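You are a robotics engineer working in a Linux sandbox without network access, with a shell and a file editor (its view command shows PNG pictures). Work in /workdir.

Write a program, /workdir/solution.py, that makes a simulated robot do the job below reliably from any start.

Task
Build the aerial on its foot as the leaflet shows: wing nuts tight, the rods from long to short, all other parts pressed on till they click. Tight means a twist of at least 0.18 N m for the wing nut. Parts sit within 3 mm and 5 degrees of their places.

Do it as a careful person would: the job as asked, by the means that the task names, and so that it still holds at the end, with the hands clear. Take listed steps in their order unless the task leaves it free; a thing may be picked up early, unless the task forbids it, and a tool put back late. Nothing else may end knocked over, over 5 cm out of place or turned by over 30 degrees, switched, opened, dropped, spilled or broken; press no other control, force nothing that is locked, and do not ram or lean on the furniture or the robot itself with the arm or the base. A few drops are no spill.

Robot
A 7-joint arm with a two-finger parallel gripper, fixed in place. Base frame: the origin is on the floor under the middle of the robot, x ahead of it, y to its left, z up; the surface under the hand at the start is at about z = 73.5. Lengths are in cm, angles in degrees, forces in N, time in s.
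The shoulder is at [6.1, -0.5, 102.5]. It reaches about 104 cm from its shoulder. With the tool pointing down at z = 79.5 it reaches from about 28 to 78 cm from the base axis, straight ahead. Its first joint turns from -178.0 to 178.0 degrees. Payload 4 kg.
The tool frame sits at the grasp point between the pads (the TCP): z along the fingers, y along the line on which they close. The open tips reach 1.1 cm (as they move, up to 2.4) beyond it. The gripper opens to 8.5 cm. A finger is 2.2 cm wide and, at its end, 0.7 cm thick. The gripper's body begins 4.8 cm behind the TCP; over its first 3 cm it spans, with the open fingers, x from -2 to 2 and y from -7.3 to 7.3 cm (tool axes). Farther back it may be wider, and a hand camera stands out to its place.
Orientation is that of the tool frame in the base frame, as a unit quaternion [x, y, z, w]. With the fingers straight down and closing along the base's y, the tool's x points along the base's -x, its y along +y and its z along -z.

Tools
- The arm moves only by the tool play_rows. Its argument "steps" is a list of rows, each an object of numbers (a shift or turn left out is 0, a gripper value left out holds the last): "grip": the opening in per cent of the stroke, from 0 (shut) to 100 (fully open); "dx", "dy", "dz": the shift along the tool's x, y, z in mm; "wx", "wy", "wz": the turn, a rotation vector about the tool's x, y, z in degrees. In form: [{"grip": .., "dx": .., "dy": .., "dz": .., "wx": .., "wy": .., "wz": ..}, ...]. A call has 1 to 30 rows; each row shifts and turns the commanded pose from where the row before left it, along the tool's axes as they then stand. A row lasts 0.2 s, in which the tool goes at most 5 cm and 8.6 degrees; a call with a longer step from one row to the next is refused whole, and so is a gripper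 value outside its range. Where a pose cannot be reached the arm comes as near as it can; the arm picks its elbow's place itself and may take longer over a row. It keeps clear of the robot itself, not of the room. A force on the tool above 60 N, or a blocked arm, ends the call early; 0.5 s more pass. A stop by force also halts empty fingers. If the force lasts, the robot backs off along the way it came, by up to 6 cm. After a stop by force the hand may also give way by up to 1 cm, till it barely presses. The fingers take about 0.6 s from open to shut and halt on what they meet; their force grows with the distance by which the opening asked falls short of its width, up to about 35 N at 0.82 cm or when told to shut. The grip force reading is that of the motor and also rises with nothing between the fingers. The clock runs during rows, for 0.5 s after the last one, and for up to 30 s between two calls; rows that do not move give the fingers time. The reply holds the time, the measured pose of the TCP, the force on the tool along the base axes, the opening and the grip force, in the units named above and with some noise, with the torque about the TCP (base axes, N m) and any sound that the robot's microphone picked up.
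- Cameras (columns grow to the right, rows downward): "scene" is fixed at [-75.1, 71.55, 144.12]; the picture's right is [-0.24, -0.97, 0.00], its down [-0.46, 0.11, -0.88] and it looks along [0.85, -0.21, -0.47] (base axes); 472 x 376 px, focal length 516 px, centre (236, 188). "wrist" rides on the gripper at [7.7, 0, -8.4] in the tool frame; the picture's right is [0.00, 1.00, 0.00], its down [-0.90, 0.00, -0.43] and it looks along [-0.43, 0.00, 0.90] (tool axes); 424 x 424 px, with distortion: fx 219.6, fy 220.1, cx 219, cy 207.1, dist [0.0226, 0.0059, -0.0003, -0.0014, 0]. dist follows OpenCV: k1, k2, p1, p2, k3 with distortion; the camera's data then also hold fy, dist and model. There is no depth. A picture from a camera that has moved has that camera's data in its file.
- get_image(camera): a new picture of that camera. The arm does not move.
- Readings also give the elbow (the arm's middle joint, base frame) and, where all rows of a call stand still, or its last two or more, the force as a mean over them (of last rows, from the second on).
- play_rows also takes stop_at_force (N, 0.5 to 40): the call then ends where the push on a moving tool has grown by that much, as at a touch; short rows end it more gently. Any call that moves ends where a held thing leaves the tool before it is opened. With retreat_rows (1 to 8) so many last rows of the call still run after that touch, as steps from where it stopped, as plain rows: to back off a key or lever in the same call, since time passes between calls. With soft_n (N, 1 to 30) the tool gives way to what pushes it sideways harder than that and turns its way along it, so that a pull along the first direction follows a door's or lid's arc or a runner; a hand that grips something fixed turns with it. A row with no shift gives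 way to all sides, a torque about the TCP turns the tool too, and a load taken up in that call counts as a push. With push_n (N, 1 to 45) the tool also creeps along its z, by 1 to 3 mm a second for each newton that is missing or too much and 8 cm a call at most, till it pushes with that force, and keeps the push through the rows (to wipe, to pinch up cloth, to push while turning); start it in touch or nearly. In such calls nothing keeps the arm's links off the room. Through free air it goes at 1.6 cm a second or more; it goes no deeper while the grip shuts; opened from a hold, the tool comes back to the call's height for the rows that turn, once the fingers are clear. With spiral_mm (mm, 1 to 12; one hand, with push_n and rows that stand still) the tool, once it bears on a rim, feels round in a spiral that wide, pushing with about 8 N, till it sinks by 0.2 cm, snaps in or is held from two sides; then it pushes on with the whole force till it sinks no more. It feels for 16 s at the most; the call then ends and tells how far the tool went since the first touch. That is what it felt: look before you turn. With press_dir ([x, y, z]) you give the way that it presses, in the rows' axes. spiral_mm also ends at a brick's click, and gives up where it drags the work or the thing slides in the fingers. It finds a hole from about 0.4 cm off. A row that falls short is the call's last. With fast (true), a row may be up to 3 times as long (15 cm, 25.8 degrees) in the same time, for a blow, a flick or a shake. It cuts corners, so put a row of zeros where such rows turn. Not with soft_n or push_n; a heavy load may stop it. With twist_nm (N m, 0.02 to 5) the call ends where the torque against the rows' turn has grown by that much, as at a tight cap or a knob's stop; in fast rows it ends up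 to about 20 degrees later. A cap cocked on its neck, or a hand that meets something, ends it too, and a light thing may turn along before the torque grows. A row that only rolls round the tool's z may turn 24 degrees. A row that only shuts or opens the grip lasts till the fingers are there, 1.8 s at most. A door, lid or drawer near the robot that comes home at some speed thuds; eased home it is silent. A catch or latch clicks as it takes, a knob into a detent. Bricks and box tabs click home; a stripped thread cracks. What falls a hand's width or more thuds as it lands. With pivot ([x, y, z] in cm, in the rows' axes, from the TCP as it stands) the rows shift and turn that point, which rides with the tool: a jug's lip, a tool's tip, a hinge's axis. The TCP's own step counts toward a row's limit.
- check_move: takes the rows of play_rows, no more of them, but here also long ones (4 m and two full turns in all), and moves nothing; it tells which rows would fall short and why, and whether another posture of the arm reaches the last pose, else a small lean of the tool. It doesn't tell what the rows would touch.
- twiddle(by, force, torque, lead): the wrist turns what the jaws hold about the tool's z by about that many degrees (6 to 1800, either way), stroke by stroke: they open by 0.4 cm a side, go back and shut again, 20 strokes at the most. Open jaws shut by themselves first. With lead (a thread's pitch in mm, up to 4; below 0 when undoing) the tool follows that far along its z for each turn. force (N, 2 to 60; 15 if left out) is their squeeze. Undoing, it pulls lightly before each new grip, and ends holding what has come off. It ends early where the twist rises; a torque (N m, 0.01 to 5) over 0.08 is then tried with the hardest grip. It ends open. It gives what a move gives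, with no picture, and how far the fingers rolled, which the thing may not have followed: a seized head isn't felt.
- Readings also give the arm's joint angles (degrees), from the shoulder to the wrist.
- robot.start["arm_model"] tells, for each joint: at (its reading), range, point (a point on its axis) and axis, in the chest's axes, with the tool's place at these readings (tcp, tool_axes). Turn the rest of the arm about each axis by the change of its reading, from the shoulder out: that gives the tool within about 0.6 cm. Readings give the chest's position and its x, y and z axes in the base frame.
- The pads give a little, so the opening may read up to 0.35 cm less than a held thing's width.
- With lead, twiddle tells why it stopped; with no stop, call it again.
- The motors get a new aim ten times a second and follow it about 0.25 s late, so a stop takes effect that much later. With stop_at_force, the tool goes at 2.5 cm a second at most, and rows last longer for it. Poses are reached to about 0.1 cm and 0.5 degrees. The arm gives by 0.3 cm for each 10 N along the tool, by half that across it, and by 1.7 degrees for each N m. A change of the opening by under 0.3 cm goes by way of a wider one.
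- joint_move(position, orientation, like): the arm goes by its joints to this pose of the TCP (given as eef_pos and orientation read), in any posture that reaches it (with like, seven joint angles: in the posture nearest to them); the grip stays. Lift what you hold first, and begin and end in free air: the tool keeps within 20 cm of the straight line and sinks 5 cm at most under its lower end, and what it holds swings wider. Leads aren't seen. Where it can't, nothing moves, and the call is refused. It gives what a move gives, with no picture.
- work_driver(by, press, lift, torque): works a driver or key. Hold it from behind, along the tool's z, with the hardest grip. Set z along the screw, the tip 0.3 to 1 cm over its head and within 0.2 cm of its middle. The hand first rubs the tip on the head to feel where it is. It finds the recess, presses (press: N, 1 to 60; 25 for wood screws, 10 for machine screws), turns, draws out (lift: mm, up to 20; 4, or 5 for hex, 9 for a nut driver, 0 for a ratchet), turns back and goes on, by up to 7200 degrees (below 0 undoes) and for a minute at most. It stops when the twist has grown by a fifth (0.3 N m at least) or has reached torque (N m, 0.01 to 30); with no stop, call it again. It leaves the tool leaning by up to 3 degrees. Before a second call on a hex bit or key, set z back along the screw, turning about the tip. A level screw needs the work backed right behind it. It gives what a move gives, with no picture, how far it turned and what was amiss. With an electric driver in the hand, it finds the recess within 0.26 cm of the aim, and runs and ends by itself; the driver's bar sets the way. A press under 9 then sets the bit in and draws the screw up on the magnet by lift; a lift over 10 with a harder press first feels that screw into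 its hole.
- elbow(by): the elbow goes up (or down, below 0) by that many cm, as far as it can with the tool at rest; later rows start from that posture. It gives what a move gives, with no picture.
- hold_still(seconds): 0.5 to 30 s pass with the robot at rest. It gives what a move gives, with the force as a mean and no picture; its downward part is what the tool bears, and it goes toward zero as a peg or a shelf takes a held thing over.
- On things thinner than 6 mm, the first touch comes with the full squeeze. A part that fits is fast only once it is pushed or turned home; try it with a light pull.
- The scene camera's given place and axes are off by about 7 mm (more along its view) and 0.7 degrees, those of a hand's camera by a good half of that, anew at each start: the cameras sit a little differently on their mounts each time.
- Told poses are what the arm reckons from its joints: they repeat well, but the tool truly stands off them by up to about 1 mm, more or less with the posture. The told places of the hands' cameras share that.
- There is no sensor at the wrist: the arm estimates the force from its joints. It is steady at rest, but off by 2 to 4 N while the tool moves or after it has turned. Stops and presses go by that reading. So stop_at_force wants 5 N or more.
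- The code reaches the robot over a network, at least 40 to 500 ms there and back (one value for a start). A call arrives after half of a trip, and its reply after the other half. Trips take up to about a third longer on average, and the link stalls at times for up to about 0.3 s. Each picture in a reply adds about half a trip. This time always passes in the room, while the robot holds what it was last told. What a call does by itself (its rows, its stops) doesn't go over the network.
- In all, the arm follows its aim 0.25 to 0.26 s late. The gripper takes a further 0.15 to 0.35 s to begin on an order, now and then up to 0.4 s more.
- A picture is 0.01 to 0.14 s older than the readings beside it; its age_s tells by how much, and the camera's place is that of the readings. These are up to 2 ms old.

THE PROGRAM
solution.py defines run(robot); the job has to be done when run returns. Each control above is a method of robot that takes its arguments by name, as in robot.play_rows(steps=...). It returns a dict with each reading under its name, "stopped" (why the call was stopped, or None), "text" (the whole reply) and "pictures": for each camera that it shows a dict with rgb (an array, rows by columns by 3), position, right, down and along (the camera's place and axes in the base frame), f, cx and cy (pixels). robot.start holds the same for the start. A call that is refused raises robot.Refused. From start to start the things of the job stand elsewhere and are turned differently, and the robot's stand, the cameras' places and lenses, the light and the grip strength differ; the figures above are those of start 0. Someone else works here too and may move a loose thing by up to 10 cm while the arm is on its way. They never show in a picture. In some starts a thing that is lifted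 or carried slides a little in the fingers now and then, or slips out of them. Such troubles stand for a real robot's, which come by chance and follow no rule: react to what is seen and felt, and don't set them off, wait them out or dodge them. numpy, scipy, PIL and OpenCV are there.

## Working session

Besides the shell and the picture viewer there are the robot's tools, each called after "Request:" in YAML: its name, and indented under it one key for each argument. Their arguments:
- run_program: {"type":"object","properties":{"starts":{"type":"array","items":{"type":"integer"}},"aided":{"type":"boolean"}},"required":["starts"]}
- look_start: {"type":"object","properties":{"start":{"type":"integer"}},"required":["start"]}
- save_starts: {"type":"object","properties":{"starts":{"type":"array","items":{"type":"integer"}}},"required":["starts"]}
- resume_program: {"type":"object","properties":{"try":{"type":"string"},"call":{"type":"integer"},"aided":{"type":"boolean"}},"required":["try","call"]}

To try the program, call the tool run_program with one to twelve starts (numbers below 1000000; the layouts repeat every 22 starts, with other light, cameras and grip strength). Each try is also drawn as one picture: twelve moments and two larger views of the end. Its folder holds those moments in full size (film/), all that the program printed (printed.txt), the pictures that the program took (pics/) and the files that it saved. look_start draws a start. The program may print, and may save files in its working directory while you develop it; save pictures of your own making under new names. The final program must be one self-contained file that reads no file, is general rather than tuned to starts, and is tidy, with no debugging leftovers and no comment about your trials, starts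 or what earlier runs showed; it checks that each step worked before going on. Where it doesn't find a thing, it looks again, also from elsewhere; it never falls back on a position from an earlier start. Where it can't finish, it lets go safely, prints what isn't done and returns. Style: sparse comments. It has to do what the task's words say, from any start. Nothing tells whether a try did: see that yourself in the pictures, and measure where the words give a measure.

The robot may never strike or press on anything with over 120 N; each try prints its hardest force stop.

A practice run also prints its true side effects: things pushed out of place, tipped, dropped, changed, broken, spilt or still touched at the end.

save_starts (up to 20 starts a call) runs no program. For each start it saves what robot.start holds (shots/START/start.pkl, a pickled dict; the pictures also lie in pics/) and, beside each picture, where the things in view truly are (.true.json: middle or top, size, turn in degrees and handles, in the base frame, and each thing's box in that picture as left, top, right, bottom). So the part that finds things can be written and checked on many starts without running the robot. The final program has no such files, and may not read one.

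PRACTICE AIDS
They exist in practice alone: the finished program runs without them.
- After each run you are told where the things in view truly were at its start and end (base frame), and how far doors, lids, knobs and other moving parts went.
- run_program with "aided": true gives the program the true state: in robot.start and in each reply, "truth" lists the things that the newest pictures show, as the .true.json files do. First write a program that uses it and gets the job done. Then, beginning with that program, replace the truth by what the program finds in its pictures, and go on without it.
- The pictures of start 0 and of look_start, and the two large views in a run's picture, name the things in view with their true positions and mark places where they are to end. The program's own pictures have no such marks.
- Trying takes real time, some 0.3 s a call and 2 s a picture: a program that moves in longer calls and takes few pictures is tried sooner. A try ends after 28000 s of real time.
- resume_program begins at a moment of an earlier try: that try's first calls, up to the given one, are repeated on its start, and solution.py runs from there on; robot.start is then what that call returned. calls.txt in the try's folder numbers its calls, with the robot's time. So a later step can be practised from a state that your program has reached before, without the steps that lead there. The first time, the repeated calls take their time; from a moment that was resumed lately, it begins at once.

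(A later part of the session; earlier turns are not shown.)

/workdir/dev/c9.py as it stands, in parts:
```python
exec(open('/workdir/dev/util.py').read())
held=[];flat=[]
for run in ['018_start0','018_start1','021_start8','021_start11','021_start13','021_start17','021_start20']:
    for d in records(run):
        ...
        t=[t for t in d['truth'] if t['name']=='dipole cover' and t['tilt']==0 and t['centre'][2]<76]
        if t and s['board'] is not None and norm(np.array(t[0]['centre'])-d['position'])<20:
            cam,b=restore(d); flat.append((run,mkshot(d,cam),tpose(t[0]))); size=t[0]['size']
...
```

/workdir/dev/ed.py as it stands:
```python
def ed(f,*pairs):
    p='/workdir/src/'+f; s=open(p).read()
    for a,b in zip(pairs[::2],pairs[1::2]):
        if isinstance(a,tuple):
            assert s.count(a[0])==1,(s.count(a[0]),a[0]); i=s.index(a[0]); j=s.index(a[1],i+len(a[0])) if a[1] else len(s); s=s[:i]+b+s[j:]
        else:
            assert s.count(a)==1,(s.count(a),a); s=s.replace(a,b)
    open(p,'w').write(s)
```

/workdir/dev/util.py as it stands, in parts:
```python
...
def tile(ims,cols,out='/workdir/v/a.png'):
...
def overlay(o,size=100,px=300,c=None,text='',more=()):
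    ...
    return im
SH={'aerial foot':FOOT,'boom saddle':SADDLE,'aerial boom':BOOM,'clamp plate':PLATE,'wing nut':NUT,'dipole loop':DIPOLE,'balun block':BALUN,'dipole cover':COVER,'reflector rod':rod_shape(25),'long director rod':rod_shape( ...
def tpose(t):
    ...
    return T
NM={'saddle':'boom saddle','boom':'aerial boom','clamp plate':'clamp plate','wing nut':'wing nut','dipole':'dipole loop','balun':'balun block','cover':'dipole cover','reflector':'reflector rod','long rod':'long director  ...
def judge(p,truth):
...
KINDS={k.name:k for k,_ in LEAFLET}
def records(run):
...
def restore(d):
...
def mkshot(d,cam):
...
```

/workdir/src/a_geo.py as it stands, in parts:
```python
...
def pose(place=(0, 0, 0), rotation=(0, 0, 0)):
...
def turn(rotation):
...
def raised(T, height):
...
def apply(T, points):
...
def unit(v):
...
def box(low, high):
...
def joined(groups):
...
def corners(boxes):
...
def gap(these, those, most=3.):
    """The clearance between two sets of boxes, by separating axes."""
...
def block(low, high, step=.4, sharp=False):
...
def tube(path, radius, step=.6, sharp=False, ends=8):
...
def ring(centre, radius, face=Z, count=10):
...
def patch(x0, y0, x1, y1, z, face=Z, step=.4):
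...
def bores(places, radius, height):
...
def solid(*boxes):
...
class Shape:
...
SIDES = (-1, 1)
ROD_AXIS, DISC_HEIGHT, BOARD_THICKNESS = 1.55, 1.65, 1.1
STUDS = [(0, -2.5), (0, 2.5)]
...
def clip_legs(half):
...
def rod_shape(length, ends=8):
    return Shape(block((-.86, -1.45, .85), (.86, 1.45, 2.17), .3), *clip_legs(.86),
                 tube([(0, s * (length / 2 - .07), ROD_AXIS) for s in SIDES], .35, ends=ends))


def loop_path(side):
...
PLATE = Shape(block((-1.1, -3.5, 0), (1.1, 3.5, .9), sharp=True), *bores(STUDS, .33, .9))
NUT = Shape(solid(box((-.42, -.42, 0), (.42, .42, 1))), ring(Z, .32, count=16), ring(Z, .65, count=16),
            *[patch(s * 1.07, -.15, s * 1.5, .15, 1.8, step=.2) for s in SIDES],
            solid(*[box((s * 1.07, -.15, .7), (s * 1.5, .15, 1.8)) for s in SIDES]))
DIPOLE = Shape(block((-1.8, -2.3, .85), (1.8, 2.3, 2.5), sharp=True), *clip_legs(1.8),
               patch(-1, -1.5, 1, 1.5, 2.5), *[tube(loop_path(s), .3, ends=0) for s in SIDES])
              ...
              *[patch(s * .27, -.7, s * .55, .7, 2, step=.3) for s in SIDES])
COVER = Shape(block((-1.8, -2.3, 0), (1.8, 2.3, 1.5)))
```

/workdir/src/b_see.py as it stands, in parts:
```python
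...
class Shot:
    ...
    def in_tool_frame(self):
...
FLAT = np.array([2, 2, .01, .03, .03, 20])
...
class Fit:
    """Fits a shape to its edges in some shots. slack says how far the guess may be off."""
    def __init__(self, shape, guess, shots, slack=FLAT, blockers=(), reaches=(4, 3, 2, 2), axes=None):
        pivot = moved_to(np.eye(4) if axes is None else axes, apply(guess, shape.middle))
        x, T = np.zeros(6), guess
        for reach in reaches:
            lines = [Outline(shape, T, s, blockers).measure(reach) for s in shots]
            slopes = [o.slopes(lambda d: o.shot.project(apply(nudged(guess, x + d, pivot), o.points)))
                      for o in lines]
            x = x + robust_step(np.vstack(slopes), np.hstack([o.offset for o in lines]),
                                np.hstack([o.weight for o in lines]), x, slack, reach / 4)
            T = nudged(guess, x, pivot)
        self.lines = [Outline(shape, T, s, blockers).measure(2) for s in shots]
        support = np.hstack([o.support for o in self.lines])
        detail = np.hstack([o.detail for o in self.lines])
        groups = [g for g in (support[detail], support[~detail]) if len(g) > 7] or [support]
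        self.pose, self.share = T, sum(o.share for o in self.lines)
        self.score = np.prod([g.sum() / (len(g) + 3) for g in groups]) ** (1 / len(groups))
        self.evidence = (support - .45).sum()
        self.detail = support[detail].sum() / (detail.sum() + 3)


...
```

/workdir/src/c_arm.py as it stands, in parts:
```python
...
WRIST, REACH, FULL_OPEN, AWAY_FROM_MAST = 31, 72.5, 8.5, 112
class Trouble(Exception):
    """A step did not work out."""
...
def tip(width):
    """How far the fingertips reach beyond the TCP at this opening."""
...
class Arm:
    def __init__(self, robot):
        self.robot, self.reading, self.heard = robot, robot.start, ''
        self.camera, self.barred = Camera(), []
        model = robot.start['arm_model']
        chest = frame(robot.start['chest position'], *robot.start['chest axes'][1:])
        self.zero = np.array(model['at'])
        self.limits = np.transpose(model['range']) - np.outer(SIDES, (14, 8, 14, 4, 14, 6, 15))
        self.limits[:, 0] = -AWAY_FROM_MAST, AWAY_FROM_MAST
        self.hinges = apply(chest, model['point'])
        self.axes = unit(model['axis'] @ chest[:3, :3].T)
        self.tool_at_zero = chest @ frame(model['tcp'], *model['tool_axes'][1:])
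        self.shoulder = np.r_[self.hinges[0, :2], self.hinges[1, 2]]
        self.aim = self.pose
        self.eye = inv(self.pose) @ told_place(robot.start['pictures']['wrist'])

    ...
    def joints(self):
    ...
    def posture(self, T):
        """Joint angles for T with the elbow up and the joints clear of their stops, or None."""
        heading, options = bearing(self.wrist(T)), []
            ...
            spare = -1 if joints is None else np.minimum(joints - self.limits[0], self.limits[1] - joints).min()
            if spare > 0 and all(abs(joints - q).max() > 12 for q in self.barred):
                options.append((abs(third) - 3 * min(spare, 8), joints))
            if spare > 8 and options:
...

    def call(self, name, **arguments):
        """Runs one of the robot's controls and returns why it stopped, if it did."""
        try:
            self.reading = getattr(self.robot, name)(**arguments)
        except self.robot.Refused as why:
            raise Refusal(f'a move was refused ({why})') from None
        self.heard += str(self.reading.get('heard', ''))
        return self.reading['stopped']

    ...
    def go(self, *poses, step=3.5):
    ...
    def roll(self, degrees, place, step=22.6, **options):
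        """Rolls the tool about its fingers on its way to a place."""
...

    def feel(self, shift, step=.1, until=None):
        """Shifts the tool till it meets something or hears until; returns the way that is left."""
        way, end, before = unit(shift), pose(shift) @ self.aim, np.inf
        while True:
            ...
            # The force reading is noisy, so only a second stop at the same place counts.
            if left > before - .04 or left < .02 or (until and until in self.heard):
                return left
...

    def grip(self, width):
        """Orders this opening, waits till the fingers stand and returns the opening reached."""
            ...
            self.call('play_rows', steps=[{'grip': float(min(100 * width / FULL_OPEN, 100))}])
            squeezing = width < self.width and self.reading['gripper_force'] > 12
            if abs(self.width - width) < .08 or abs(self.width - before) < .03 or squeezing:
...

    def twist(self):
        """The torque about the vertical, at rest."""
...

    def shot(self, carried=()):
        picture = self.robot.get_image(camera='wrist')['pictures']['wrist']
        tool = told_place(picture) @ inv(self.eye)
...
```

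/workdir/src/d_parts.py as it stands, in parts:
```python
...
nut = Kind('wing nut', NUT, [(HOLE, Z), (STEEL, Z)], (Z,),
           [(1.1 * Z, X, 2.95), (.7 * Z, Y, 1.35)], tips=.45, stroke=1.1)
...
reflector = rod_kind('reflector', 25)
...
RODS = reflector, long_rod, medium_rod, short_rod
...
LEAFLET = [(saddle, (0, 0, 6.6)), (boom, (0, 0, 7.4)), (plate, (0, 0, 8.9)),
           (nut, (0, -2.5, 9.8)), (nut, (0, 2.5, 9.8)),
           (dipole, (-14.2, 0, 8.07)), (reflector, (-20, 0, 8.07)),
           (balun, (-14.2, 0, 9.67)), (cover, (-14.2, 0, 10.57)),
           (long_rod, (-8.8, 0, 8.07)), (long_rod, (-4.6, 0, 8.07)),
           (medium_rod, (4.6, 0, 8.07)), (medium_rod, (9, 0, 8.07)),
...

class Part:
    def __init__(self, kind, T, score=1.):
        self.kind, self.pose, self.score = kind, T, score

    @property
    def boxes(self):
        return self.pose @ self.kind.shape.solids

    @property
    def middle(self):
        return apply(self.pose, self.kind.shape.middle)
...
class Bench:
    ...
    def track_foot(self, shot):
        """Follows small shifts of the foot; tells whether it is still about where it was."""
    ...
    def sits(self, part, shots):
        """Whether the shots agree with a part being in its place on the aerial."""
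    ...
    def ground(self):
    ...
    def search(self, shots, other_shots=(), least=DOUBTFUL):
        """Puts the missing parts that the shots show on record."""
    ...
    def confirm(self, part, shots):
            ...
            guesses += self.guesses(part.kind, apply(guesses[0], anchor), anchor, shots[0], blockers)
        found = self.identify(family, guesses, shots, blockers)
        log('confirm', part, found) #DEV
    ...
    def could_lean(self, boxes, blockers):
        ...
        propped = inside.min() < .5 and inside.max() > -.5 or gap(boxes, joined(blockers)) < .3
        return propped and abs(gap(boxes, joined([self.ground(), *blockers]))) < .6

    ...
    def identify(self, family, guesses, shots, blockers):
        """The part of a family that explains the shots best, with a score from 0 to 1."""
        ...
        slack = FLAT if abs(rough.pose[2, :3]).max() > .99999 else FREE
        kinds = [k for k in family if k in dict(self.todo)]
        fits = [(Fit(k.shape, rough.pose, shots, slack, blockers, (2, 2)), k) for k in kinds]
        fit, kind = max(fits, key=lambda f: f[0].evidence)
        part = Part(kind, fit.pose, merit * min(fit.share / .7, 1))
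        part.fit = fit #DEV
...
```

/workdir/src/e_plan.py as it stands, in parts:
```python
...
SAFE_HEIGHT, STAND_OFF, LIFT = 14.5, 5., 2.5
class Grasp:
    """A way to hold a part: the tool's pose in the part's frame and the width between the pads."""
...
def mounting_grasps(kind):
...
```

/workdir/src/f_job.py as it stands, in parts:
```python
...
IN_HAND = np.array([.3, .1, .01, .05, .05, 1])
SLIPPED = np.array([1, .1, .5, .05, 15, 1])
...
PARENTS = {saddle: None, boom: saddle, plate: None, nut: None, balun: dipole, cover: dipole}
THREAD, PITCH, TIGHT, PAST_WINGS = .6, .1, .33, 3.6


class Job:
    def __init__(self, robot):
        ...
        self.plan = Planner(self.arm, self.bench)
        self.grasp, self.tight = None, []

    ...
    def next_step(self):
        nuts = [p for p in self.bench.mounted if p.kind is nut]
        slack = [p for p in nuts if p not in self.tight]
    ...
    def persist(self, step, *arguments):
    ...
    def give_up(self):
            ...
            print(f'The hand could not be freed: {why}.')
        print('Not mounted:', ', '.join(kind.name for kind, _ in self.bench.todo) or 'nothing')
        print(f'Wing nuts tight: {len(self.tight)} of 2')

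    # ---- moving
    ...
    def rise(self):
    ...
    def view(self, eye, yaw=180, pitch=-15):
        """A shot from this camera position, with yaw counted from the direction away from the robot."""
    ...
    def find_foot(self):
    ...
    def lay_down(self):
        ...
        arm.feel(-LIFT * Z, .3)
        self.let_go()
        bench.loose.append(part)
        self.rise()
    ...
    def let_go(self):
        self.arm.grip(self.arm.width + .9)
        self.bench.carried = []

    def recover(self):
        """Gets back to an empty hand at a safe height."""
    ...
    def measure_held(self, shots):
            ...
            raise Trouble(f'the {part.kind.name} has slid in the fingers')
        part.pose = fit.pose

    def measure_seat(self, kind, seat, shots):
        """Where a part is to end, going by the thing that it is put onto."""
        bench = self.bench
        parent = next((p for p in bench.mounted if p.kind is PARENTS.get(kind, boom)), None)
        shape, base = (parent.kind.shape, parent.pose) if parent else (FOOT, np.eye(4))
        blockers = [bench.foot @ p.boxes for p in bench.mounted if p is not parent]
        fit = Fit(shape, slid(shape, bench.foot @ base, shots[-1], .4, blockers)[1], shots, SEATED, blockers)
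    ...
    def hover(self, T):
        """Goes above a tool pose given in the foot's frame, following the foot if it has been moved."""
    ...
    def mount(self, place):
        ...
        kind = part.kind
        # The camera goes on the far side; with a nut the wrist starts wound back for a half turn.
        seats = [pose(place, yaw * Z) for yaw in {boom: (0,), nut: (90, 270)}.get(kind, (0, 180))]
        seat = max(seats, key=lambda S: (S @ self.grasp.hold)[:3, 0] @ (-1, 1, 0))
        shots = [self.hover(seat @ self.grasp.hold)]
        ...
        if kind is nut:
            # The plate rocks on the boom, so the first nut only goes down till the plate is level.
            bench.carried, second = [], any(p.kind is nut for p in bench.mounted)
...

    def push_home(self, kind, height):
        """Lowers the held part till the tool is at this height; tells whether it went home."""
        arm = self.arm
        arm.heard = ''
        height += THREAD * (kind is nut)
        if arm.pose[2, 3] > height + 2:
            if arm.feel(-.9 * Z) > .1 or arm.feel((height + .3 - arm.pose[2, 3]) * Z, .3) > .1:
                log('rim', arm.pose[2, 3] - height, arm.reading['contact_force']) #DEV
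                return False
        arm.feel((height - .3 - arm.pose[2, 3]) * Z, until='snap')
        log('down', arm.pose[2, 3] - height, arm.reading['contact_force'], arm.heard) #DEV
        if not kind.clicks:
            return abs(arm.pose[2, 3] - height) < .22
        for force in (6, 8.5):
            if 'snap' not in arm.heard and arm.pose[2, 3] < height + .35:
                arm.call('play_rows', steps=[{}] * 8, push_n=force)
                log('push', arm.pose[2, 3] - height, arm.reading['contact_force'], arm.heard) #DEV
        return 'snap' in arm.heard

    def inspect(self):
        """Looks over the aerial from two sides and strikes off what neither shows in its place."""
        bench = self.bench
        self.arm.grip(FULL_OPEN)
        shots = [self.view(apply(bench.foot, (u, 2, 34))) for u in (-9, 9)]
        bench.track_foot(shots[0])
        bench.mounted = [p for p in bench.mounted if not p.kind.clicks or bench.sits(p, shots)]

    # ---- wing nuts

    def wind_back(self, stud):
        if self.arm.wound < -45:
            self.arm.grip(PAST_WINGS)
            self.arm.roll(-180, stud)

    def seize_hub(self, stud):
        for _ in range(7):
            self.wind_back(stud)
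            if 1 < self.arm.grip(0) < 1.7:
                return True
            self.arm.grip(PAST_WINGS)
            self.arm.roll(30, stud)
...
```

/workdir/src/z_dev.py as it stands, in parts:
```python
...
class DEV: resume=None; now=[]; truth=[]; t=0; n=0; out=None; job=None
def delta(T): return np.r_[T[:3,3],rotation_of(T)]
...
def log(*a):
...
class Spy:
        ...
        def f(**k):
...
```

View /workdir/v/a.png

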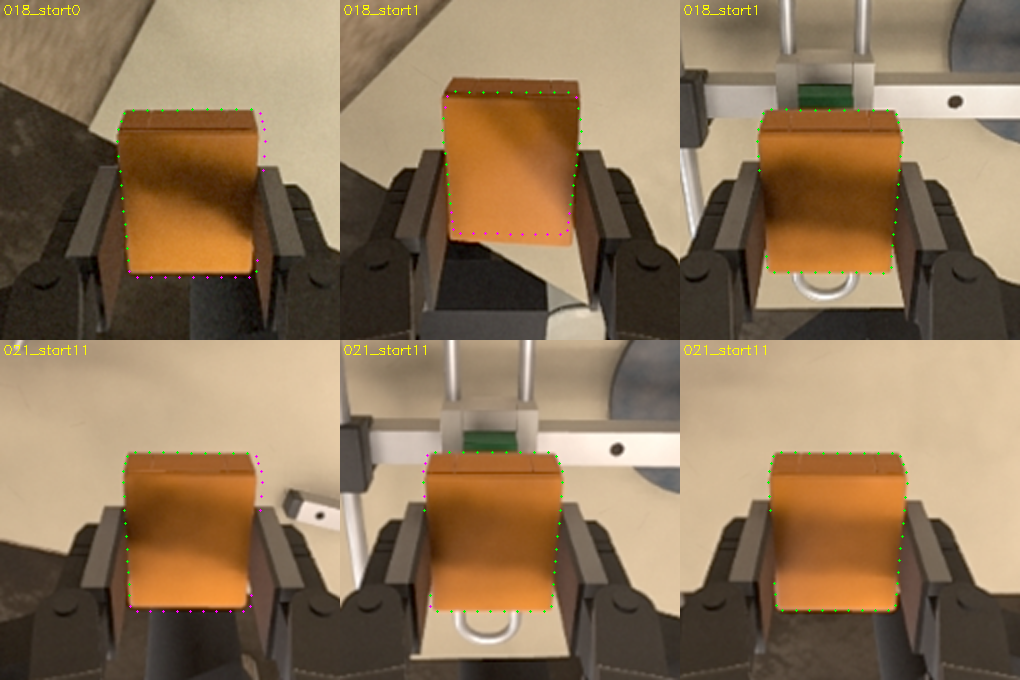

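```bash
cd /workdir && cat > dev/c10.py <<'E'
exec(open('/workdir/dev/util.py').read())
name=sys.argv[1]
M={'balun':([.95,1.45,2,.27,.55,.7,2],lambda a,b,c,d,e,f,g:Shape(block((-a,-b,0),(a,b,c),.3),*[patch(s*d,-f,s*e,f,g,step=.3) for s in SIDES])),
 'clamp plate':([1.1,3.5,.9,.33],lambda a,b,c,d:Shape(block((-a,-b,0),(a,b,c),sharp=True),*bores(STUDS,d,c))),
 'saddle':([1.8,3.5,.8,.34],lambda a,b,c,d:Shape(block((-a,-b,0),(a,b,c),sharp=True),*bores(STUDS,d,c),solid(box((-1.35,-.25,.8),(1.35,.25,1.5))))),
 'wing nut':([1,.32,.65,1.07,1.5,.15,1.8],lambda h,a,b,c,d,e,f:Shape(solid(box((-.42,-.42,0),(.42,.42,h))),ring(h*Z,a,count=16),ring(h*Z,b,count=16),*[patch(s*c,-e,s*d,e,f,step=.2) for s in SIDES],solid(*[box((s*c,-e,.7),(s*d,e,f)) for s in SIDES]))),
 'dipole':([1.8,2.3,.85,2.5,1,1.5],lambda a,b,c,d,e,f:Shape(block((-a,-b,c),(a,b,d),sharp=True),*clip_legs(a),patch(-e,-f,e,f,d),*[tube(loop_path(s),.3,ends=0) for s in SIDES])),
 'medium rod':([.86,1.45,.85,2.17,1.55,.35,7.68],lambda a,b,c,d,e,f,g:Shape(block((-a,-b,c),(a,b,d),.3),*clip_legs(a),tube([(0,s*g,e) for s in SIDES],f,ends=8)))}
x,mk=M[name]; x=np.array(x,float)
held=[];flat=[]
for run in ['018_start0','018_start1','021_start8','021_start11','021_start13','021_start17','021_start20']:
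    H=[];F=[]
    for d in records(run):
        s=d['state']
        if s['carried'] and s['carried'][0][0]==name and d['width']>1 and norm((d['tool'][:3,3]-s['foot'][:3,3])[:2])<21 and s['hold'][0][2,2]<-.999:
            cam,b=restore(d); H.append((run,mkshot(d,cam).in_tool_frame(),b.carried[0].pose))
        for t in d['truth']:
          if t['name']==NM[name] and t['tilt']==0 and t['centre'][2]<76.2 and s['board'] is not None and norm(np.array(t['centre'])-d['position'])<19:
            cam,b=restore(d); F.append((run,mkshot(d,cam),tpose(t)))
    held+=H[-1:]; flat+=F[-2:]
def ev(x):
    sh=mk(*x)
    return np.mean([Fit(sh,T,[s],IN_HAND,reaches=(3,2)).score for r,s,T in held]),np.mean([Fit(sh,T,[s],FLAT,reaches=(3,2)).score for r,s,T in flat])
best=ev(x); print(name,len(held),len(flat),x,np.round(best,3))
for st in (.06,.03,.015):
  for i in range(len(x)):
    for s in (-1,1):
        while True:
            y=x.copy(); y[i]+=s*st; e=ev(y)
            if sum(e)>sum(best)+.006: x,best=y,e
            else: break
print('  ->',x,np.round(best,3))
E
(for k in balun "clamp plate" saddle; do python3 dev/c10.py "$k"; done > /tmp/a.txt 2>&1 &  for k in "wing nut" dipole "medium rod"; do python3 dev/c10.py "$k"; done; wait; cat /tmp/a.txt)
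```

```text
wing nut 7 14 [1.   0.32 0.65 1.07 1.5  0.15 1.8 ] [0.601 0.723]
  -> [0.94  0.305 0.65  1.04  1.44  0.15  1.77 ] [0.655 0.764]
dipole 7 9 [1.8  2.3  0.85 2.5  1.   1.5 ] [0.591 0.782]
  -> [1.8  2.3  0.85 2.5  1.   1.5 ] [0.591 0.782]
medium rod 6 14 [0.86 1.45 0.85 2.17 1.55 0.35 7.68] [0.516 0.677]
  -> [0.86 1.39 0.91 2.17 1.55 0.29 7.71] [0.655 0.693]
balun 6 11 [0.95 1.45 2.   0.27 0.55 0.7  2.  ] [0.795 0.852]
  -> [0.95  1.45  1.94  0.255 0.55  0.7   2.   ] [0.814 0.867]
clamp plate 7 12 [1.1  3.5  0.9  0.33] [0.715 0.749]
  -> [1.07 3.5  0.87 0.36] [0.759 0.782]
saddle 7 7 [1.8  3.5  0.8  0.34] [0.805 0.795]
  -> [1.8   3.5   0.74  0.325] [0.83  0.812]
```

```bash
cd /workdir && python3 - <<'E' > dev/c11.py
s=open('dev/c10.py').read(); s=s[:s.index('def ev(x)')].replace('H[-1:]','H[-4:]')
print(s+'''
new={'wing nut':[.95,.305,.65,1.04,1.45,.15,1.78],'medium rod':[.86,1.4,.9,2.17,1.55,.3,7.71],'balun':[.95,1.45,1.95,.26,.55,.7,2],'clamp plate':[1.08,3.5,.88,.35],'saddle':[1.8,3.5,.77,.33]}[name]
for v in (x,new):
    sh=mk(*v); fs=[Fit(sh,T,[s],IN_HAND) for r,s,T in held]
    tr=[min((apply(inv(s.tool),t['centre']) for t in s.truth if t['name']==NM[name]),key=norm,default=np.full(3,np.nan))[0] for r,s,T in held]
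    e=np.array([f.pose[0,3] for f in fs])-tr
    print(name,'score %.2f x %.3f err %.3f sd %.3f'%(np.median([f.score for f in fs]),np.median([f.pose[0,3] for f in fs]),np.nanmedian(e),np.nanstd(e)))
''')
E
(for k in balun "clamp plate" saddle; do python3 dev/c11.py "$k"; done > /tmp/a.txt 2>&1 &  for k in "wing nut" "medium rod"; do python3 dev/c11.py "$k"; done; wait; cat /tmp/a.txt)
```

```text
wing nut score 0.60 x 0.010 err 0.031 sd 0.077
wing nut score 0.66 x -0.027 err -0.009 sd 0.077
medium rod score 0.55 x -0.000 err -0.003 sd 0.131
medium rod score 0.61 x -0.028 err -0.009 sd 0.110
balun score 0.79 x -0.047 err -0.009 sd 0.053
balun score 0.81 x -0.060 err -0.028 sd 0.051
clamp plate score 0.69 x -0.009 err -0.040 sd 0.058
clamp plate score 0.73 x -0.015 err -0.042 sd 0.057
saddle score 0.80 x 0.007 err -0.023 sd 0.060
saddle score 0.82 x -0.011 err -0.033 sd 0.059
```

```bash
cd /workdir && grep -h -B2 -A2 -E "refused" runs/021_start{17,20}/log.txt | cut -c1-150; for t in "17 6[0-3]" "17 89[2-5]" "20 98[5-9]"; do set -- $t; grep -E "^$2\." runs/021_start$1/calls.log | sed -E 's/ F \[.*j \[/ j[/' | cut -c1-120; echo; done; python3 - <<'E'
import re,glob,numpy as np
J=[]
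for f in glob.glob('/workdir/runs/0[12]*/calls.log'):
    for l in open(f):
        m=re.search(r' j (\[.*?\])',l)
        if m and 'joint_move' in l: J.append(eval(m.group(1)))
J=np.array(J); print(len(J),J.min(0),J.max(0)); print(sorted({(a,b,c,d) for a,b,c,d in J[abs(J[:,0])>85][:,:4].tolist()}))
E
```

```text
 967 #65 take <reflec 0.67 (2.2,55.6) t90 e0.03,-0.05,-0.04 y-41 T90> move 0.70 3.10 36.00 [104 65 -28 60 59 84 -42]
 986 #66 laid <reflec 1.00 (-0.8,51.9) t0 e-3.03,-3.73,0.33 y6 T90>
 986 #66 refused [61 75 -31 25 -17 110 25] [106 35 .00 83 .00 62 -1.13]
 988 #66 refused [83 55 -17 54 -7.70 86 12] [106 35 .00 83 .00 62 -1.13]
 988 #66 TROUBLE a move was refused (it found no way there; nothing moved)
 991 #67 confirm <reflec 1.00 (-0.8,51.9) t0 e0.07,-0.03,0.13 y1> <reflec 0.68 (-0.9,51.9) t0 e-0.05,-0.02,-0.00 y-0>
 995 #68 confirm <reflec 0.68 (-0.9,51.9) t0 e-0.05,-0.02,-0.00 y-0> <reflec 0.67 (-0.9,51.9) t0 e-0.02,-0.02,-0.01 y-0>
60.5 joint_move 0   [33.38, -31.94, 94.4] j[-48, 13, 2, 115, -1, 37, 2]   
62.7 joint_move 0   [37.12, -10.17, 94.37] j[-24, 1, -6, 129, 1, 34, -1]   

893.5 joint_move 0   [48.75, 17.05, 92.5] j[21, 27, -1, 94, 0, 59, -22]   
895.5 joint_move 0   [50.69, 2.96, 108.35] j[6, 8, 2, 93, 0, 64, 0]   

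985.8 play_rows 6   [10.29, 58.97, 91.75] j[61, 75, -31, 25, -17, 110, 25]   
988.0 joint_move 0   [-4.45, 55.93, 89.53] j[83, 55, -17, 54, -8, 86, 12]   
989.1 play_rows 2   [-3.51, 56.67, 92.06] j[83, 55, -17, 49, -8, 91, 11]   

1035 [ -56  -21  -42   24 -126   23 -159] [126  76  45 141  94 111 155]
[(86, 22, -2, 99), (86, 22, -2, 100), (86, 26, 1, 96), (86, 52, -4, 64), (86, 68, -29, 37), (87, 26, -3, 98), (88, 16, -2, 109), (88, 38, -1, 76), (89, 17, 0, 109), (89, 44, -2, 64), (90, 30, -1, 91), (90, 47, -2, 59), (91, 43, -1, 68), (92, 21, -2, 102), (94, 44, -2, 67), (95, 33, -1, 86), (97, 36, -15, 82), (99, 50, -1, 80), (100, 52, 45, 125), (106, 51, -28, 72), (110, 49, 0, 94), (119, 48, 30, 127), (122, 48, 0, 109), (126, 52, 45, 132)]
```

```bash
cd /workdir && grep -n "heard" ex/*.py | head -3; python3 - <<'E'
exec(open('dev/ed.py').read())
ed('a_geo.py',
"""block((-.86, -1.45, .85), (.86, 1.45, 2.17), .3), *clip_legs(.86),
                 tube([(0, s * (length / 2 - .07), ROD_AXIS) for s in SIDES], .35, ends=ends))""",
"""block((-.86, -1.41, .88), (.86, 1.41, 2.17), .3), *clip_legs(.86),
                 tube([(0, s * (length / 2 - .04), ROD_AXIS) for s in SIDES], .31, ends=ends))""",
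("NUT = Shape(","DIPOLE ="),
"""NUT = Shape(solid(box((-.42, -.42, 0), (.42, .42, .95))), *[ring(.95 * Z, r, count=16) for r in (.31, .65)],
            *[patch(s * 1.04, -.15, s * 1.45, .15, 1.78, step=.2) for s in SIDES],
            solid(*[box((s * 1.04, -.15, .7), (s * 1.45, .15, 1.78)) for s in SIDES]))
""",
"(1.8, 2.3, 1.5)))","(1.8, 2.3, 1.4)))")
ed('c_arm.py',
"self.robot, self.reading, self.heard = robot, robot.start, ''","self.robot, self.reading = robot, robot.start\n        self.snaps = self.pops = 0",
"""            if spare > 0 and all(abs(joints - q).max() > 12 for q in self.barred):
""","""            if spare > 0 and self.allows(joints):
""",
"""    def call(self, name""","""    def allows(self, joints):
        at_mast = joints[0] > 96 and joints[1] < 46
        return not at_mast and all(abs(joints - q).max() > 12 for q in self.barred)

    def listen(self, reply):
        heard = str(reply.get('heard', ''))
        self.snaps += heard.count('snap')
        self.pops += heard.count('pop')
        return reply

    def call(self, name""",
"self.reading = getattr(self.robot, name)(**arguments)","self.reading = self.listen(getattr(self.robot, name)(**arguments))",
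"        self.heard += str(self.reading.get('heard', ''))\n","",
'''    def feel(self, shift, step=.1, until=None):
        """Shifts the tool till it meets something or hears until; returns the way that is left."""
        way, end, before = unit(shift), pose(shift) @ self.aim, np.inf''',
'''    def feel(self, shift, step=.1):
        """Shifts the tool till it meets something; returns the way that is left."""
        way, end, before, snaps = unit(shift), pose(shift) @ self.aim, np.inf, self.snaps''',
"or (until and until in self.heard):","or self.snaps > snaps:",
("    def twist(self):","    def shot("),"",
"self.robot.get_image(camera='wrist')['pictures']","self.listen(self.robot.get_image(camera='wrist'))['pictures']")
E
grep -h -E " (down|push|rim) " runs/021_start{8,13,20}/log.txt | cut -c1-60 | awk '{printf "%s %s %s| ", $3,$4,$8}' | fold -w 200; echo; grep -h -E " held [0-9]" runs/021_start{8,13,17,20}/log.txt | awk '{printf "%s/%s/%s/%s ", $4,$5,$14,$16}' | fold -w 200
```

```text
ex/x4.py:38:            a.heard=''; st=a.call('play_rows',steps=rows); log('POP',kind.name,tag,a.pose[2,3]-height,a.reading['contact_force'],a.heard,st)
down 0.08 | down 0.05 | down 0.02 | down -0.02 | down -0.01 | down 0.05 snap| down 0.03 snap| down 0.07 snap| POP balun -0.2,| POP balun -0.2,| POP balun -0.3,| POP balun 0.0,| down 0.05 snap| POP cov
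er -0.3,| POP cover 0.0,| POP cover 0.0,| POP cover 0.7,| down 0.04 snap| down 0.03 snap| down 0.01 snap| down 1.14 | down 1.12 | down 0.35 snap| down -0.02 snap| down 0.03 snap| down 0.03 | down 0.00
 | down -0.02 | down 0.02 | down -0.00 | down 0.02 snap| down 0.04 snap| down 0.06 snap| POP balun 0.0,| POP balun -0.4,| POP balun -0.2,| POP balun -0.3,| down 0.05 snap| POP cover 1.7,| POP cover 1.
2,| POP cover 1.0,| POP cover -0.3,| down -0.01 snap| down 0.04 snap| down 0.01 snap| down 0.06 snap| down 0.08 snap| down -0.00 snap| down -0.00 | down 0.04 | down 0.00 | down -0.03 | down 0.03 | dow
n -0.03 snap| down 0.01 snap| down 0.05 snap| POP balun 1.4,| POP balun 1.7,| POP balun 1.0,| POP balun 0.8,| down 0.87 | down 0.00 snap| POP cover -0.2,| POP cover -1.3,| POP cover -1.7,| POP cover -
2.6,| down 0.01 snap| down 0.02 snap| down 0.95 | down 0.94 | down 0.93 | down 0.94 | down 0.96 | down 0.95 | down 0.93 | down 0.94 | down -0.01 snap| down 0.05 snap| down 0.02 snap| down 0.04 snap| 
0.84/0.83/.07/-.61 0.81/0.83/-.06/-.05 0.71/0.70/.10/-1.25 0.64/0.66/.08/1.93 0.63/0.64/.14/1.04 0.64/0.63/-.05/-.41 0.73/0.74/.04/.29 0.82/0.80/.09/.17 0.74/0.86/.11/.37 0.66/0.63/-.04/-6.67 0.63/0.6
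2/-.07/2.21 0.60/0.60/-.01/-.85 0.54/0.61/.33/-.64 0.58/0.61/.34/-.72 0.57/0.60/.33/-.64 0.61/0.61/.10/-1.44 0.59/0.59/.16/-1.80 0.83/0.81/.09/-.31 0.77/0.82/-.04/.20 0.72/0.74/.04/-.73 0.56/0.61/.19/
1.17 0.59/0.62/.02/1.74 0.61/0.57/-.03/-.26 0.59/0.42/-1.25/-9.82 0.82/0.80/.11/.30 0.81/0.88/.08/-.68 0.55/0.56/-.03/-6.56 0.57/0.53/-.07/-4.31 0.50/0.45/-.11/4.54 0.55/0.52/.11/-8.45 0.50/0.49/.09/-
1.06 0.53/0.50/.04/-.94 0.88/0.86/.03/-.55 0.83/0.82/-.05/-.07 0.73/0.75/.11/-1.23 0.65/0.32/.31/24 0.61/0.62/.07/1.49 0.64/0.61/-.06/.60 0.62/0.70/-.03/11 0.87/0.83/.07/-.27 0.87/0.83/.05/-.10 0.82/0
.88/.12/.46 0.56/0.57/-.00/-5.32 0.61/0.57/-.07/5.19 0.54/0.52/.04/6.50 0.58/0.54/-.05/1.56 0.55/0.45/.00/-.97 0.66/0.63/-.00/-.76 0.83/0.83/.02/.10 0.79/0.79/-.02/.12 0.76/0.75/.11/-.80 0.60/0.63/.28
/2.21 0.59/0.64/.26/1.30 0.66/0.62/-.07/.18 0.68/0.67/.04/-1.71 0.81/0.79/.05/.56 0.83/0.88/.15/.03 0.83/0.87/.15/.04 0.62/0.60/-.05/-7.50 0.58/0.52/-.02/.97 0.51/0.63/.10/-1.22 0.52/0.57/.10/-7.36 0.
52/0.58/.10/-7.84 0.52/0.57/.11/-7.68 0.52/0.58/.10/-7.79 0.51/0.54/.24/3.61 0.52/0.52/.02/-5.35 0.52/0.57/.12/-7.84 0.61/0.56/.02/.32 0.58/0.60/.02/-13 0.59/0.55/.10/-1.21 0.59/0.57/.04/-1.30 
```

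```bash
cd /workdir && python3 - <<'E'
exec(open('dev/ed.py').read())
ed('b_see.py',
"""        self.evidence = (support - .45).sum()
        self.detail = support[detail].sum() / (detail.sum() + 3)
""","""        self.support, self.detail = support, support[detail].sum() / (detail.sum() + 3)
""")
ed('d_parts.py',
"""class Part:
""",'''def closest_kind(kinds, rough, shots, slack, blockers=()):
    """The fit and kind whose outline goes on just as far as the edges that a rough fit has found."""
    fits = [(Fit(kind.shape, rough.pose, shots, slack, blockers, (2, 2)), kind) for kind in kinds]
    return max(fits, key=lambda f: (f[0].support - .6 * rough.detail).sum())


class Part:
''',
"""        kinds = [k for k in family if k in dict(self.todo)]
        fits = [(Fit(k.shape, rough.pose, shots, slack, blockers, (2, 2)), k) for k in kinds]
        fit, kind = max(fits, key=lambda f: f[0].evidence)
""","""        fit, kind = closest_kind([k for k in family if k in dict(self.todo)], rough, shots, slack, blockers)
""",
"return propped and abs(gap(boxes, joined([self.ground(), *blockers]))) < .6","return propped and -.35 < gap(boxes, joined([self.ground(), *blockers])) < .6",
"found = self.identify(family, guesses, shots, blockers)","found = self.identify(family, [part.pose, *guesses], shots, blockers)")
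ed('f_job.py',
"THREAD, PITCH, TIGHT, PAST_WINGS = .6, .1, .33, 3.6\n",
"""THREAD, PITCH, SLOT, PAST_WINGS = .6, .1, 1.5, 3.6
# Grip forces that mean a tight nut when reached so many times; each newton is 0.022 to 0.03 N m.
TIGHT = (15, 1), (12, 3), (9.5, 10)


def handiness(T):
    \"\"\"Rates a tool pose on the foot: the camera belongs on the far side, or else wound back from there.\"\"\"
    return T[:3, 0] @ (-1, 1, 0)
""",
("        self.grasp, self.tight = None, []","        nuts = [p"),
'''        self.grasp, self.tight, self.unheard = None, [], 0

    def build(self):
        self.persist(self.get_bearings)
        self.persist(self.survey)
        for _ in range(3 * len(LEAFLET)):
            self.persist(self.next_step)
            if not self.bench.todo and not self.popped:
                return self.persist(self.withdraw)
        raise Trouble('parts keep coming off')

    def next_step(self):
        if self.popped:
            return self.press_back()
''',
"""        print(f'Wing nuts tight: {len(self.tight)} of 2')
""","""        print(f'Wing nuts tight: {len(self.tight)} of 2. Clicks missing: {self.popped + self.unheard}.')
""",
"""        print('Not mounted:', ', '.join(kind.name for kind, _ in self.bench.todo) or 'nothing')
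""","""
    def report(self):
        print(f"Not mounted: {', '.join(kind.name for kind, _ in self.bench.todo) or 'nothing'}.")
""",
"""        part.pose = fit.pose

    def measure_seat""","""        part.pose = fit.pose
        if part.kind in RODS:
            probe = Fit(part.kind.probe, part.pose, views, IN_HAND, reaches=(2,))
            asked, part.kind = part.kind, closest_kind([k for k in RODS if k in dict(self.bench.todo)], probe, views, SLIPPED)[1]
            if part.kind is not asked:
                raise Trouble(f'the rod in the hand is not the {asked.name}')

    def measure_seat""",
"""        # The camera goes on the far side; with a nut the wrist starts wound back for a half turn.
""","",
"key=lambda S: (S @ self.grasp.hold)[:3, 0] @ (-1, 1, 0))","key=lambda S: handiness(S @ self.grasp.hold))",
("            # The plate rocks on the boom","        else:\n            self.let_go()"),
"""            bench.carried = []
            self.run_down(np.r_[(T @ part.pose)[:2, 3], T[2, 3]])
""",
("    def push_home(",None),
'''    def push_home(self, kind, height):
        """Lowers the held part till the tool is at this height; tells whether it went home."""
        arm = self.arm
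        height += THREAD * (kind is nut)
        if arm.pose[2, 3] > height + 2 and (arm.feel(-.9 * Z) > .1 or arm.sink(height + .3, .3) > .1):
            log('rim', arm.pose[2, 3] - height, arm.reading['contact_force']) #DEV
            return False
        if kind is cover:
            blocked = arm.sink(height + .45) > .15
            log('half', arm.pose[2, 3] - height, arm.reading['contact_force']) #DEV
            if self.popped:
                raise Trouble('a part has come loose under the cover')
            if blocked:
                return False
        snaps = arm.snaps
        arm.sink(height - .3)
        log('down', arm.pose[2, 3] - height, arm.reading['contact_force'], arm.snaps - snaps) #DEV
        if not kind.clicks:
            return abs(arm.pose[2, 3] - height) < .22
        for force in (6, 8.5):
            if arm.snaps == snaps and arm.pose[2, 3] < height + .35:
                arm.call('play_rows', steps=[{}] * 8, push_n=force)
                log('push', arm.pose[2, 3] - height, arm.reading['contact_force'], arm.snaps - snaps) #DEV
        return arm.snaps > snaps

    # ---- mounted parts

    def reach_for(self, part, opening, clearance=2.5):
        """Brings the fingers over a mounted part; returns the grasp and the tool's pose for it."""
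        grasp = max(mounting_grasps(part.kind), key=lambda g: handiness(part.pose @ g.hold))
        shot = self.hover(part.pose @ grasp.hold)
        T = self.measure_seat(part.kind, part.pose, [shot]) @ grasp.hold
        self.arm.grip(opening)
        self.arm.go(raised(T, clearance))
        return grasp, T

    def withdraw(self):
        """Takes the hand well clear of the aerial and returns shots of it from two sides."""
        self.arm.grip(FULL_OPEN)
        return [self.view(apply(self.bench.foot, (u, 2, 34))) for u in (9, -9)]

    @property
    def popped(self):
        """How many parts have come loose again, going by the sounds."""
        held = self.arm.snaps - self.arm.pops + self.unheard
        return max(sum(p.kind.clicks for p in self.bench.mounted) - held, 0)

    def press_back(self):
        """Strikes off what has fallen, then presses on one part after another till the loose one clicks."""
        bench, last = self.bench, self.bench.mounted[-1]
        shots = self.withdraw()
        if not bench.track_foot(shots[0]):
            self.find_foot()
        bench.mounted = [p for p in bench.mounted if not p.kind.clicks or bench.sits(p, shots)]
        lid = next((p for p in bench.mounted if p.kind is cover), None)
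        for part in sorted(bench.mounted, key=lambda p: norm(p.middle - last.middle)):
            if self.popped and part.kind.clicks and not (lid and part.kind is balun):
                self.press(part)
        if self.popped and lid:
            self.take_off(lid)
        else:
            self.unheard += self.popped

    def press(self, part):
        arm, kind = self.arm, part.kind
        width = kind.grips[0][2]
        top = kind.shape.corners[:, 2].max() + tip(width - 1.2) - kind.tips - tip(width)
        T = self.reach_for(part, width - 1.2, top + 1.5)[1]
        arm.sink(T[2, 3] + top - .3)
        log('pressed', kind.name, arm.pose[2, 3] - T[2, 3] - top, arm.reading['contact_force'], self.popped) #DEV
        self.rise()

    def take_off(self, part):
        arm, bench = self.arm, self.bench
        grasp, T = self.reach_for(part, part.kind.grips[0][2] + 1.6)
        if arm.sink(T[2, 3], .3) > .3 or abs(arm.grip(0) - grasp.width) > .35:
            self.let_go()
            raise Trouble(f'the fingers missed the {part.kind.name}')
        bench.mounted.remove(part)
        bench.carried, self.grasp = [Part(part.kind, inv(grasp.hold))], grasp
        arm.go(raised(T, LIFT), step=.1)
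        self.lay_down()

    # ---- wing nuts

    def wind_back(self, place, opening):
        """Opens and takes the wrist back by a half turn if it is near its stop."""
        if self.arm.wound < -45:
            self.arm.grip(PAST_WINGS)
            self.arm.roll(-180, place)
            self.arm.grip(opening)

    def run_down(self, stud):
        """Starts a nut by its wing tips, then spins it nearly home with its wings loose between the pads."""
        arm, turned = self.arm, self.arm.wound
        free = 360 * THREAD / PITCH - 80

        def place():
            return stud + (THREAD - PITCH * turned / 360) * Z

        arm.grip(2.5)
        arm.roll(turned, place())
        arm.grip(PAST_WINGS)
        arm.roll(-90 if arm.wound < 30 else 90, place())
        arm.grip(SLOT)
        while turned < free - 30:
            self.wind_back(place(), SLOT)
            by = min(arm.wound + 90, free - turned)
            turned += by
            if arm.roll(by, place(), twist_nm=.7) or arm.squeeze > 5:
                log('snug', turned, arm.width, arm.reading['stopped']) #DEV
                break
        arm.grip(PAST_WINGS)

    def seize_hub(self, stud):
        """Turns the fingers till they close on a nut's hub, beside its wings."""
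        for _ in range(7):
            if 1 < self.arm.grip(0) < 1.7:
                return True
            self.arm.grip(PAST_WINGS)
            self.arm.roll(30, stud)
            self.wind_back(stud, PAST_WINGS)
        return False

    def tighten(self, part):
        """Turns a nut a little at a time. Its wings pry at the pads, so the grip force shows the torque."""
        arm, bench = self.arm, self.bench
        grasp, T = self.reach_for(part, PAST_WINGS)
        stud, forces = T[:3, 3], np.zeros(1)
        if arm.sink(stud[2], .3) > .3:
            raise Trouble('the fingers met something beside the wing nut')
        if self.seize_hub(stud):
            arm.grip(SLOT)
            for _ in range(130):
                self.wind_back(stud, SLOT)
                arm.roll(np.interp(forces[-1], (2, 3, 8), (20, 10, 8)), stud, step=7)
                forces = np.r_[forces, arm.squeeze * (SLOT < arm.width < 2.6)]
                if any((forces > least).sum() >= times for least, times in TIGHT):
                    log('TIGHT', len(forces), forces[-14:], arm.width) #DEV
                    self.tight.append(part)
                    arm.grip(PAST_WINGS)
                    return
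        log('slack', forces[-14:], arm.width) #DEV
        bench.mounted.remove(part)
        if 1 < arm.grip(0) < 1.7:
            self.grasp = Grasp(grasp.hold @ turn(90 * Z), nut.grips[1][2])
            bench.carried = [Part(nut, inv(self.grasp.hold))]
        else:
            arm.grip(PAST_WINGS)
        raise Trouble('the wing nut has not taken its thread')


def run(robot):
    job = Job(robot)
    try:
        job.build()
    except Trouble:
        job.give_up()
    job.report()
''')
ed('c_arm.py',
"""    @property
    def joints(self):""","""    @property
    def squeeze(self):
        return self.reading['gripper_force']

    @property
    def joints(self):""",
"and self.reading['gripper_force'] > 12","and self.squeeze > 12",
"    def grip(self, width):","""    def sink(self, height, step=.1):
        return self.feel((height - self.aim[2, 3]) * Z, step)

    def grip(self, width):""")
E
cat > dev/h3.py <<'E'
exec(open('/workdir/dev/util.py').read())
import re
for run in sys.argv[1:]:
    R=records(run); out=''
    for l in open(f'/workdir/runs/{run}/log.txt'):
        if re.search(r'#\d+ held ',l):
            n=int(re.search('#(\d+)',l).group(1)); cam,b=restore(R[n]); p=b.carried[0]
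            if p.kind not in RODS: continue
            V=[mkshot(R[i],cam).in_tool_frame() for i in (n,n-1)]; sh=p.kind.shape; H=R[n]['state']['hold'][0]
            f=Fit(sh,p.pose,V,IN_HAND); s=Fit(sh,p.pose,V[:1],SLIPPED,reaches=(12,8,5,3,2,2))
            pr=Fit(p.kind.probe,f.pose,V,IN_HAND,reaches=(2,))
            ev=[(Fit(k.shape,pr.pose,V,SLIPPED,(),(2,2)).support-.6*pr.detail).sum() for k in RODS]
            out+='%s%s %.2f/%.2f/%.0f %s| '%(p.kind.name[0],'' if RODS[np.argmax(ev)] is p.kind else '!!!',f.score,s.score,delta(s.pose@H)[4],np.round(np.array(ev)-max(ev),1).tolist())
    print(run,out)
E
python3 dev/h3.py 018_start0 018_start1 021_start8 021_start13 021_start17 021_start20
```

```text
018_start0 r 0.59/0.60/4 [0.0, -5.1, -7.4, -11.2]| 
018_start1 r 0.66/0.68/4 [0.0, -5.4, -12.6, -13.2]| l 0.69/0.67/0 [-7.8, 0.0, -7.8, -12.5]| l 0.61/0.61/8 [-1.6, 0.0, -3.3, -7.5]| m 0.60/0.55/-1 [-8.6, -5.5, 0.0, -10.6]| m 0.61/0.67/-1 [-8.5, -7.8, 0.0, -10.8]| s 0.72/0.66/-3 [-12.9, -13.0, -10.8, 0.0]| s 0.52/0.66/-6 [-8.9, -4.8, -7.6, 0.0]| s 0.64/0.66/-1 [-10.2, -7.7, -8.0, 0.0]| 
021_start8 r 0.60/0.62/7 [0.0, -2.1, -6.1, -6.7]| l 0.69/0.71/-2 [-6.0, 0.0, -14.0, -16.2]| l 0.63/0.60/3 [-4.4, 0.0, -5.5, -10.2]| m 0.62/0.63/-1 [-12.6, -10.5, 0.0, -7.3]| m 0.61/0.69/-0 [-13.3, -10.4, 0.0, -13.8]| m 0.60/0.69/-0 [-13.8, -10.6, 0.0, -12.9]| m 0.60/0.69/-0 [-14.0, -12.4, 0.0, -12.2]| s 0.65/0.70/-1 [-16.7, -14.6, -14.9, 0.0]| s 0.66/0.68/-1 [-13.6, -11.0, -11.0, 0.0]| 
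021_start13 r 0.48/0.47/-5 [0.0, -9.6, -14.1, -13.2]| l 0.60/0.60/-6 [-3.2, 0.0, -5.3, -11.9]| l 0.59/0.54/5 [-2.7, 0.0, -4.6, -6.1]| m 0.51/0.53/6 [-8.4, -5.7, 0.0, -3.3]| m 0.63/0.62/1 [-9.6, -5.7, 0.0, -11.2]| s 0.61/0.63/-1 [-13.9, -10.7, -7.3, 0.0]| s 0.65/0.67/-1 [-17.3, -16.6, -13.4, 0.0]| 
021_start17 r 0.62/0.64/10 [0.0, -2.0, -8.8, -14.1]| l!!! 0.70/0.66/4 [0.0, -1.4, -11.9, -19.3]| l!!! 0.61/0.62/9 [0.0, -13.3, -19.3, -25.4]| m!!! 0.64/0.59/6 [0.0, -4.7, -4.1, -14.3]| m 0.68/0.59/2 [-2.1, -0.1, 0.0, -9.1]| s 0.64/0.64/-1 [-16.0, -17.3, -13.6, 0.0]| s 0.68/0.67/-1 [-16.2, -17.6, -13.1, 0.0]| 
021_start20 r 0.58/0.62/4 [0.0, -11.4, -11.8, -15.6]| l 0.65/0.64/-1 [-7.8, 0.0, -8.7, -13.7]| l 0.58/0.55/7 [-2.2, 0.0, -4.6, -5.3]| m!!! 0.47/0.64/-1 [-4.5, -1.0, -1.4, 0.0]| m!!! 0.50/0.47/1 [-17.2, -15.0, -10.7, 0.0]| m!!! 0.50/0.47/1 [-18.1, -13.7, -1.3, 0.0]| m!!! 0.50/0.51/5 [-16.1, -12.0, -10.5, 0.0]| m!!! 0.50/0.54/6 [-15.9, -12.4, -11.2, 0.0]| m!!! 0.50/0.52/5 [-15.3, -12.2, -10.7, 0.0]| m!!! 0.50/0.47/-0 [-14.9, -12.6, -4.3, 0.0]| m!!! 0.50/0.46/1 [-15.5, -12.1, -1.2, 0.0]| m!!! 0.55/0.52/4 [-9.1, -5.6, -2.1, 0.0]| m 0.61/0.60/-2 [-9.1, -5.5, 0.0, -10.0]| s 0.62/0.63/-1 [-18.9, -14.8, -13.5, 0.0]| s 0.62/0.62/-1 [-15.8, -12.0, -10.6, 0.0]| /workdir/dev/h3.py:7: SyntaxWarning: invalid escape sequence '\d'
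  n=int(re.search('#(\d+)',l).group(1)); cam,b=restore(R[n]); p=b.carried[0]
```

```bash
cd /workdir && cat > dev/h4.py <<'E'
exec(open('/workdir/dev/util.py').read())
import re
ims=[]
for run,idx in (('021_start17',(1,2,3)),('021_start20',(3,4,8))):
    R=records(run); N=[]
    for l in open(f'/workdir/runs/{run}/log.txt'):
        if re.search(r'#\d+ held ',l):
            n=int(re.search(r'#(\d+)',l).group(1))
            if KINDS[R[n]['state']['carried'][0][0]] in RODS: N.append(n)
    for i in idx:
        n=N[i]; cam,b=restore(R[n]); p=b.carried[0]
        V=[mkshot(R[i],cam).in_tool_frame() for i in (n,n-1)]
        f=Fit(p.kind.shape,p.pose,V,IN_HAND)
        ims.append(overlay(Fit(reflector.shape,f.pose,V,SLIPPED,(),(2,2)).lines[0],340,480,c=np.array([212,170]),text=p.kind.name)[:,90:390])
tile(ims,3)
E
python3 dev/h4.py
```

```text
(no output)
```

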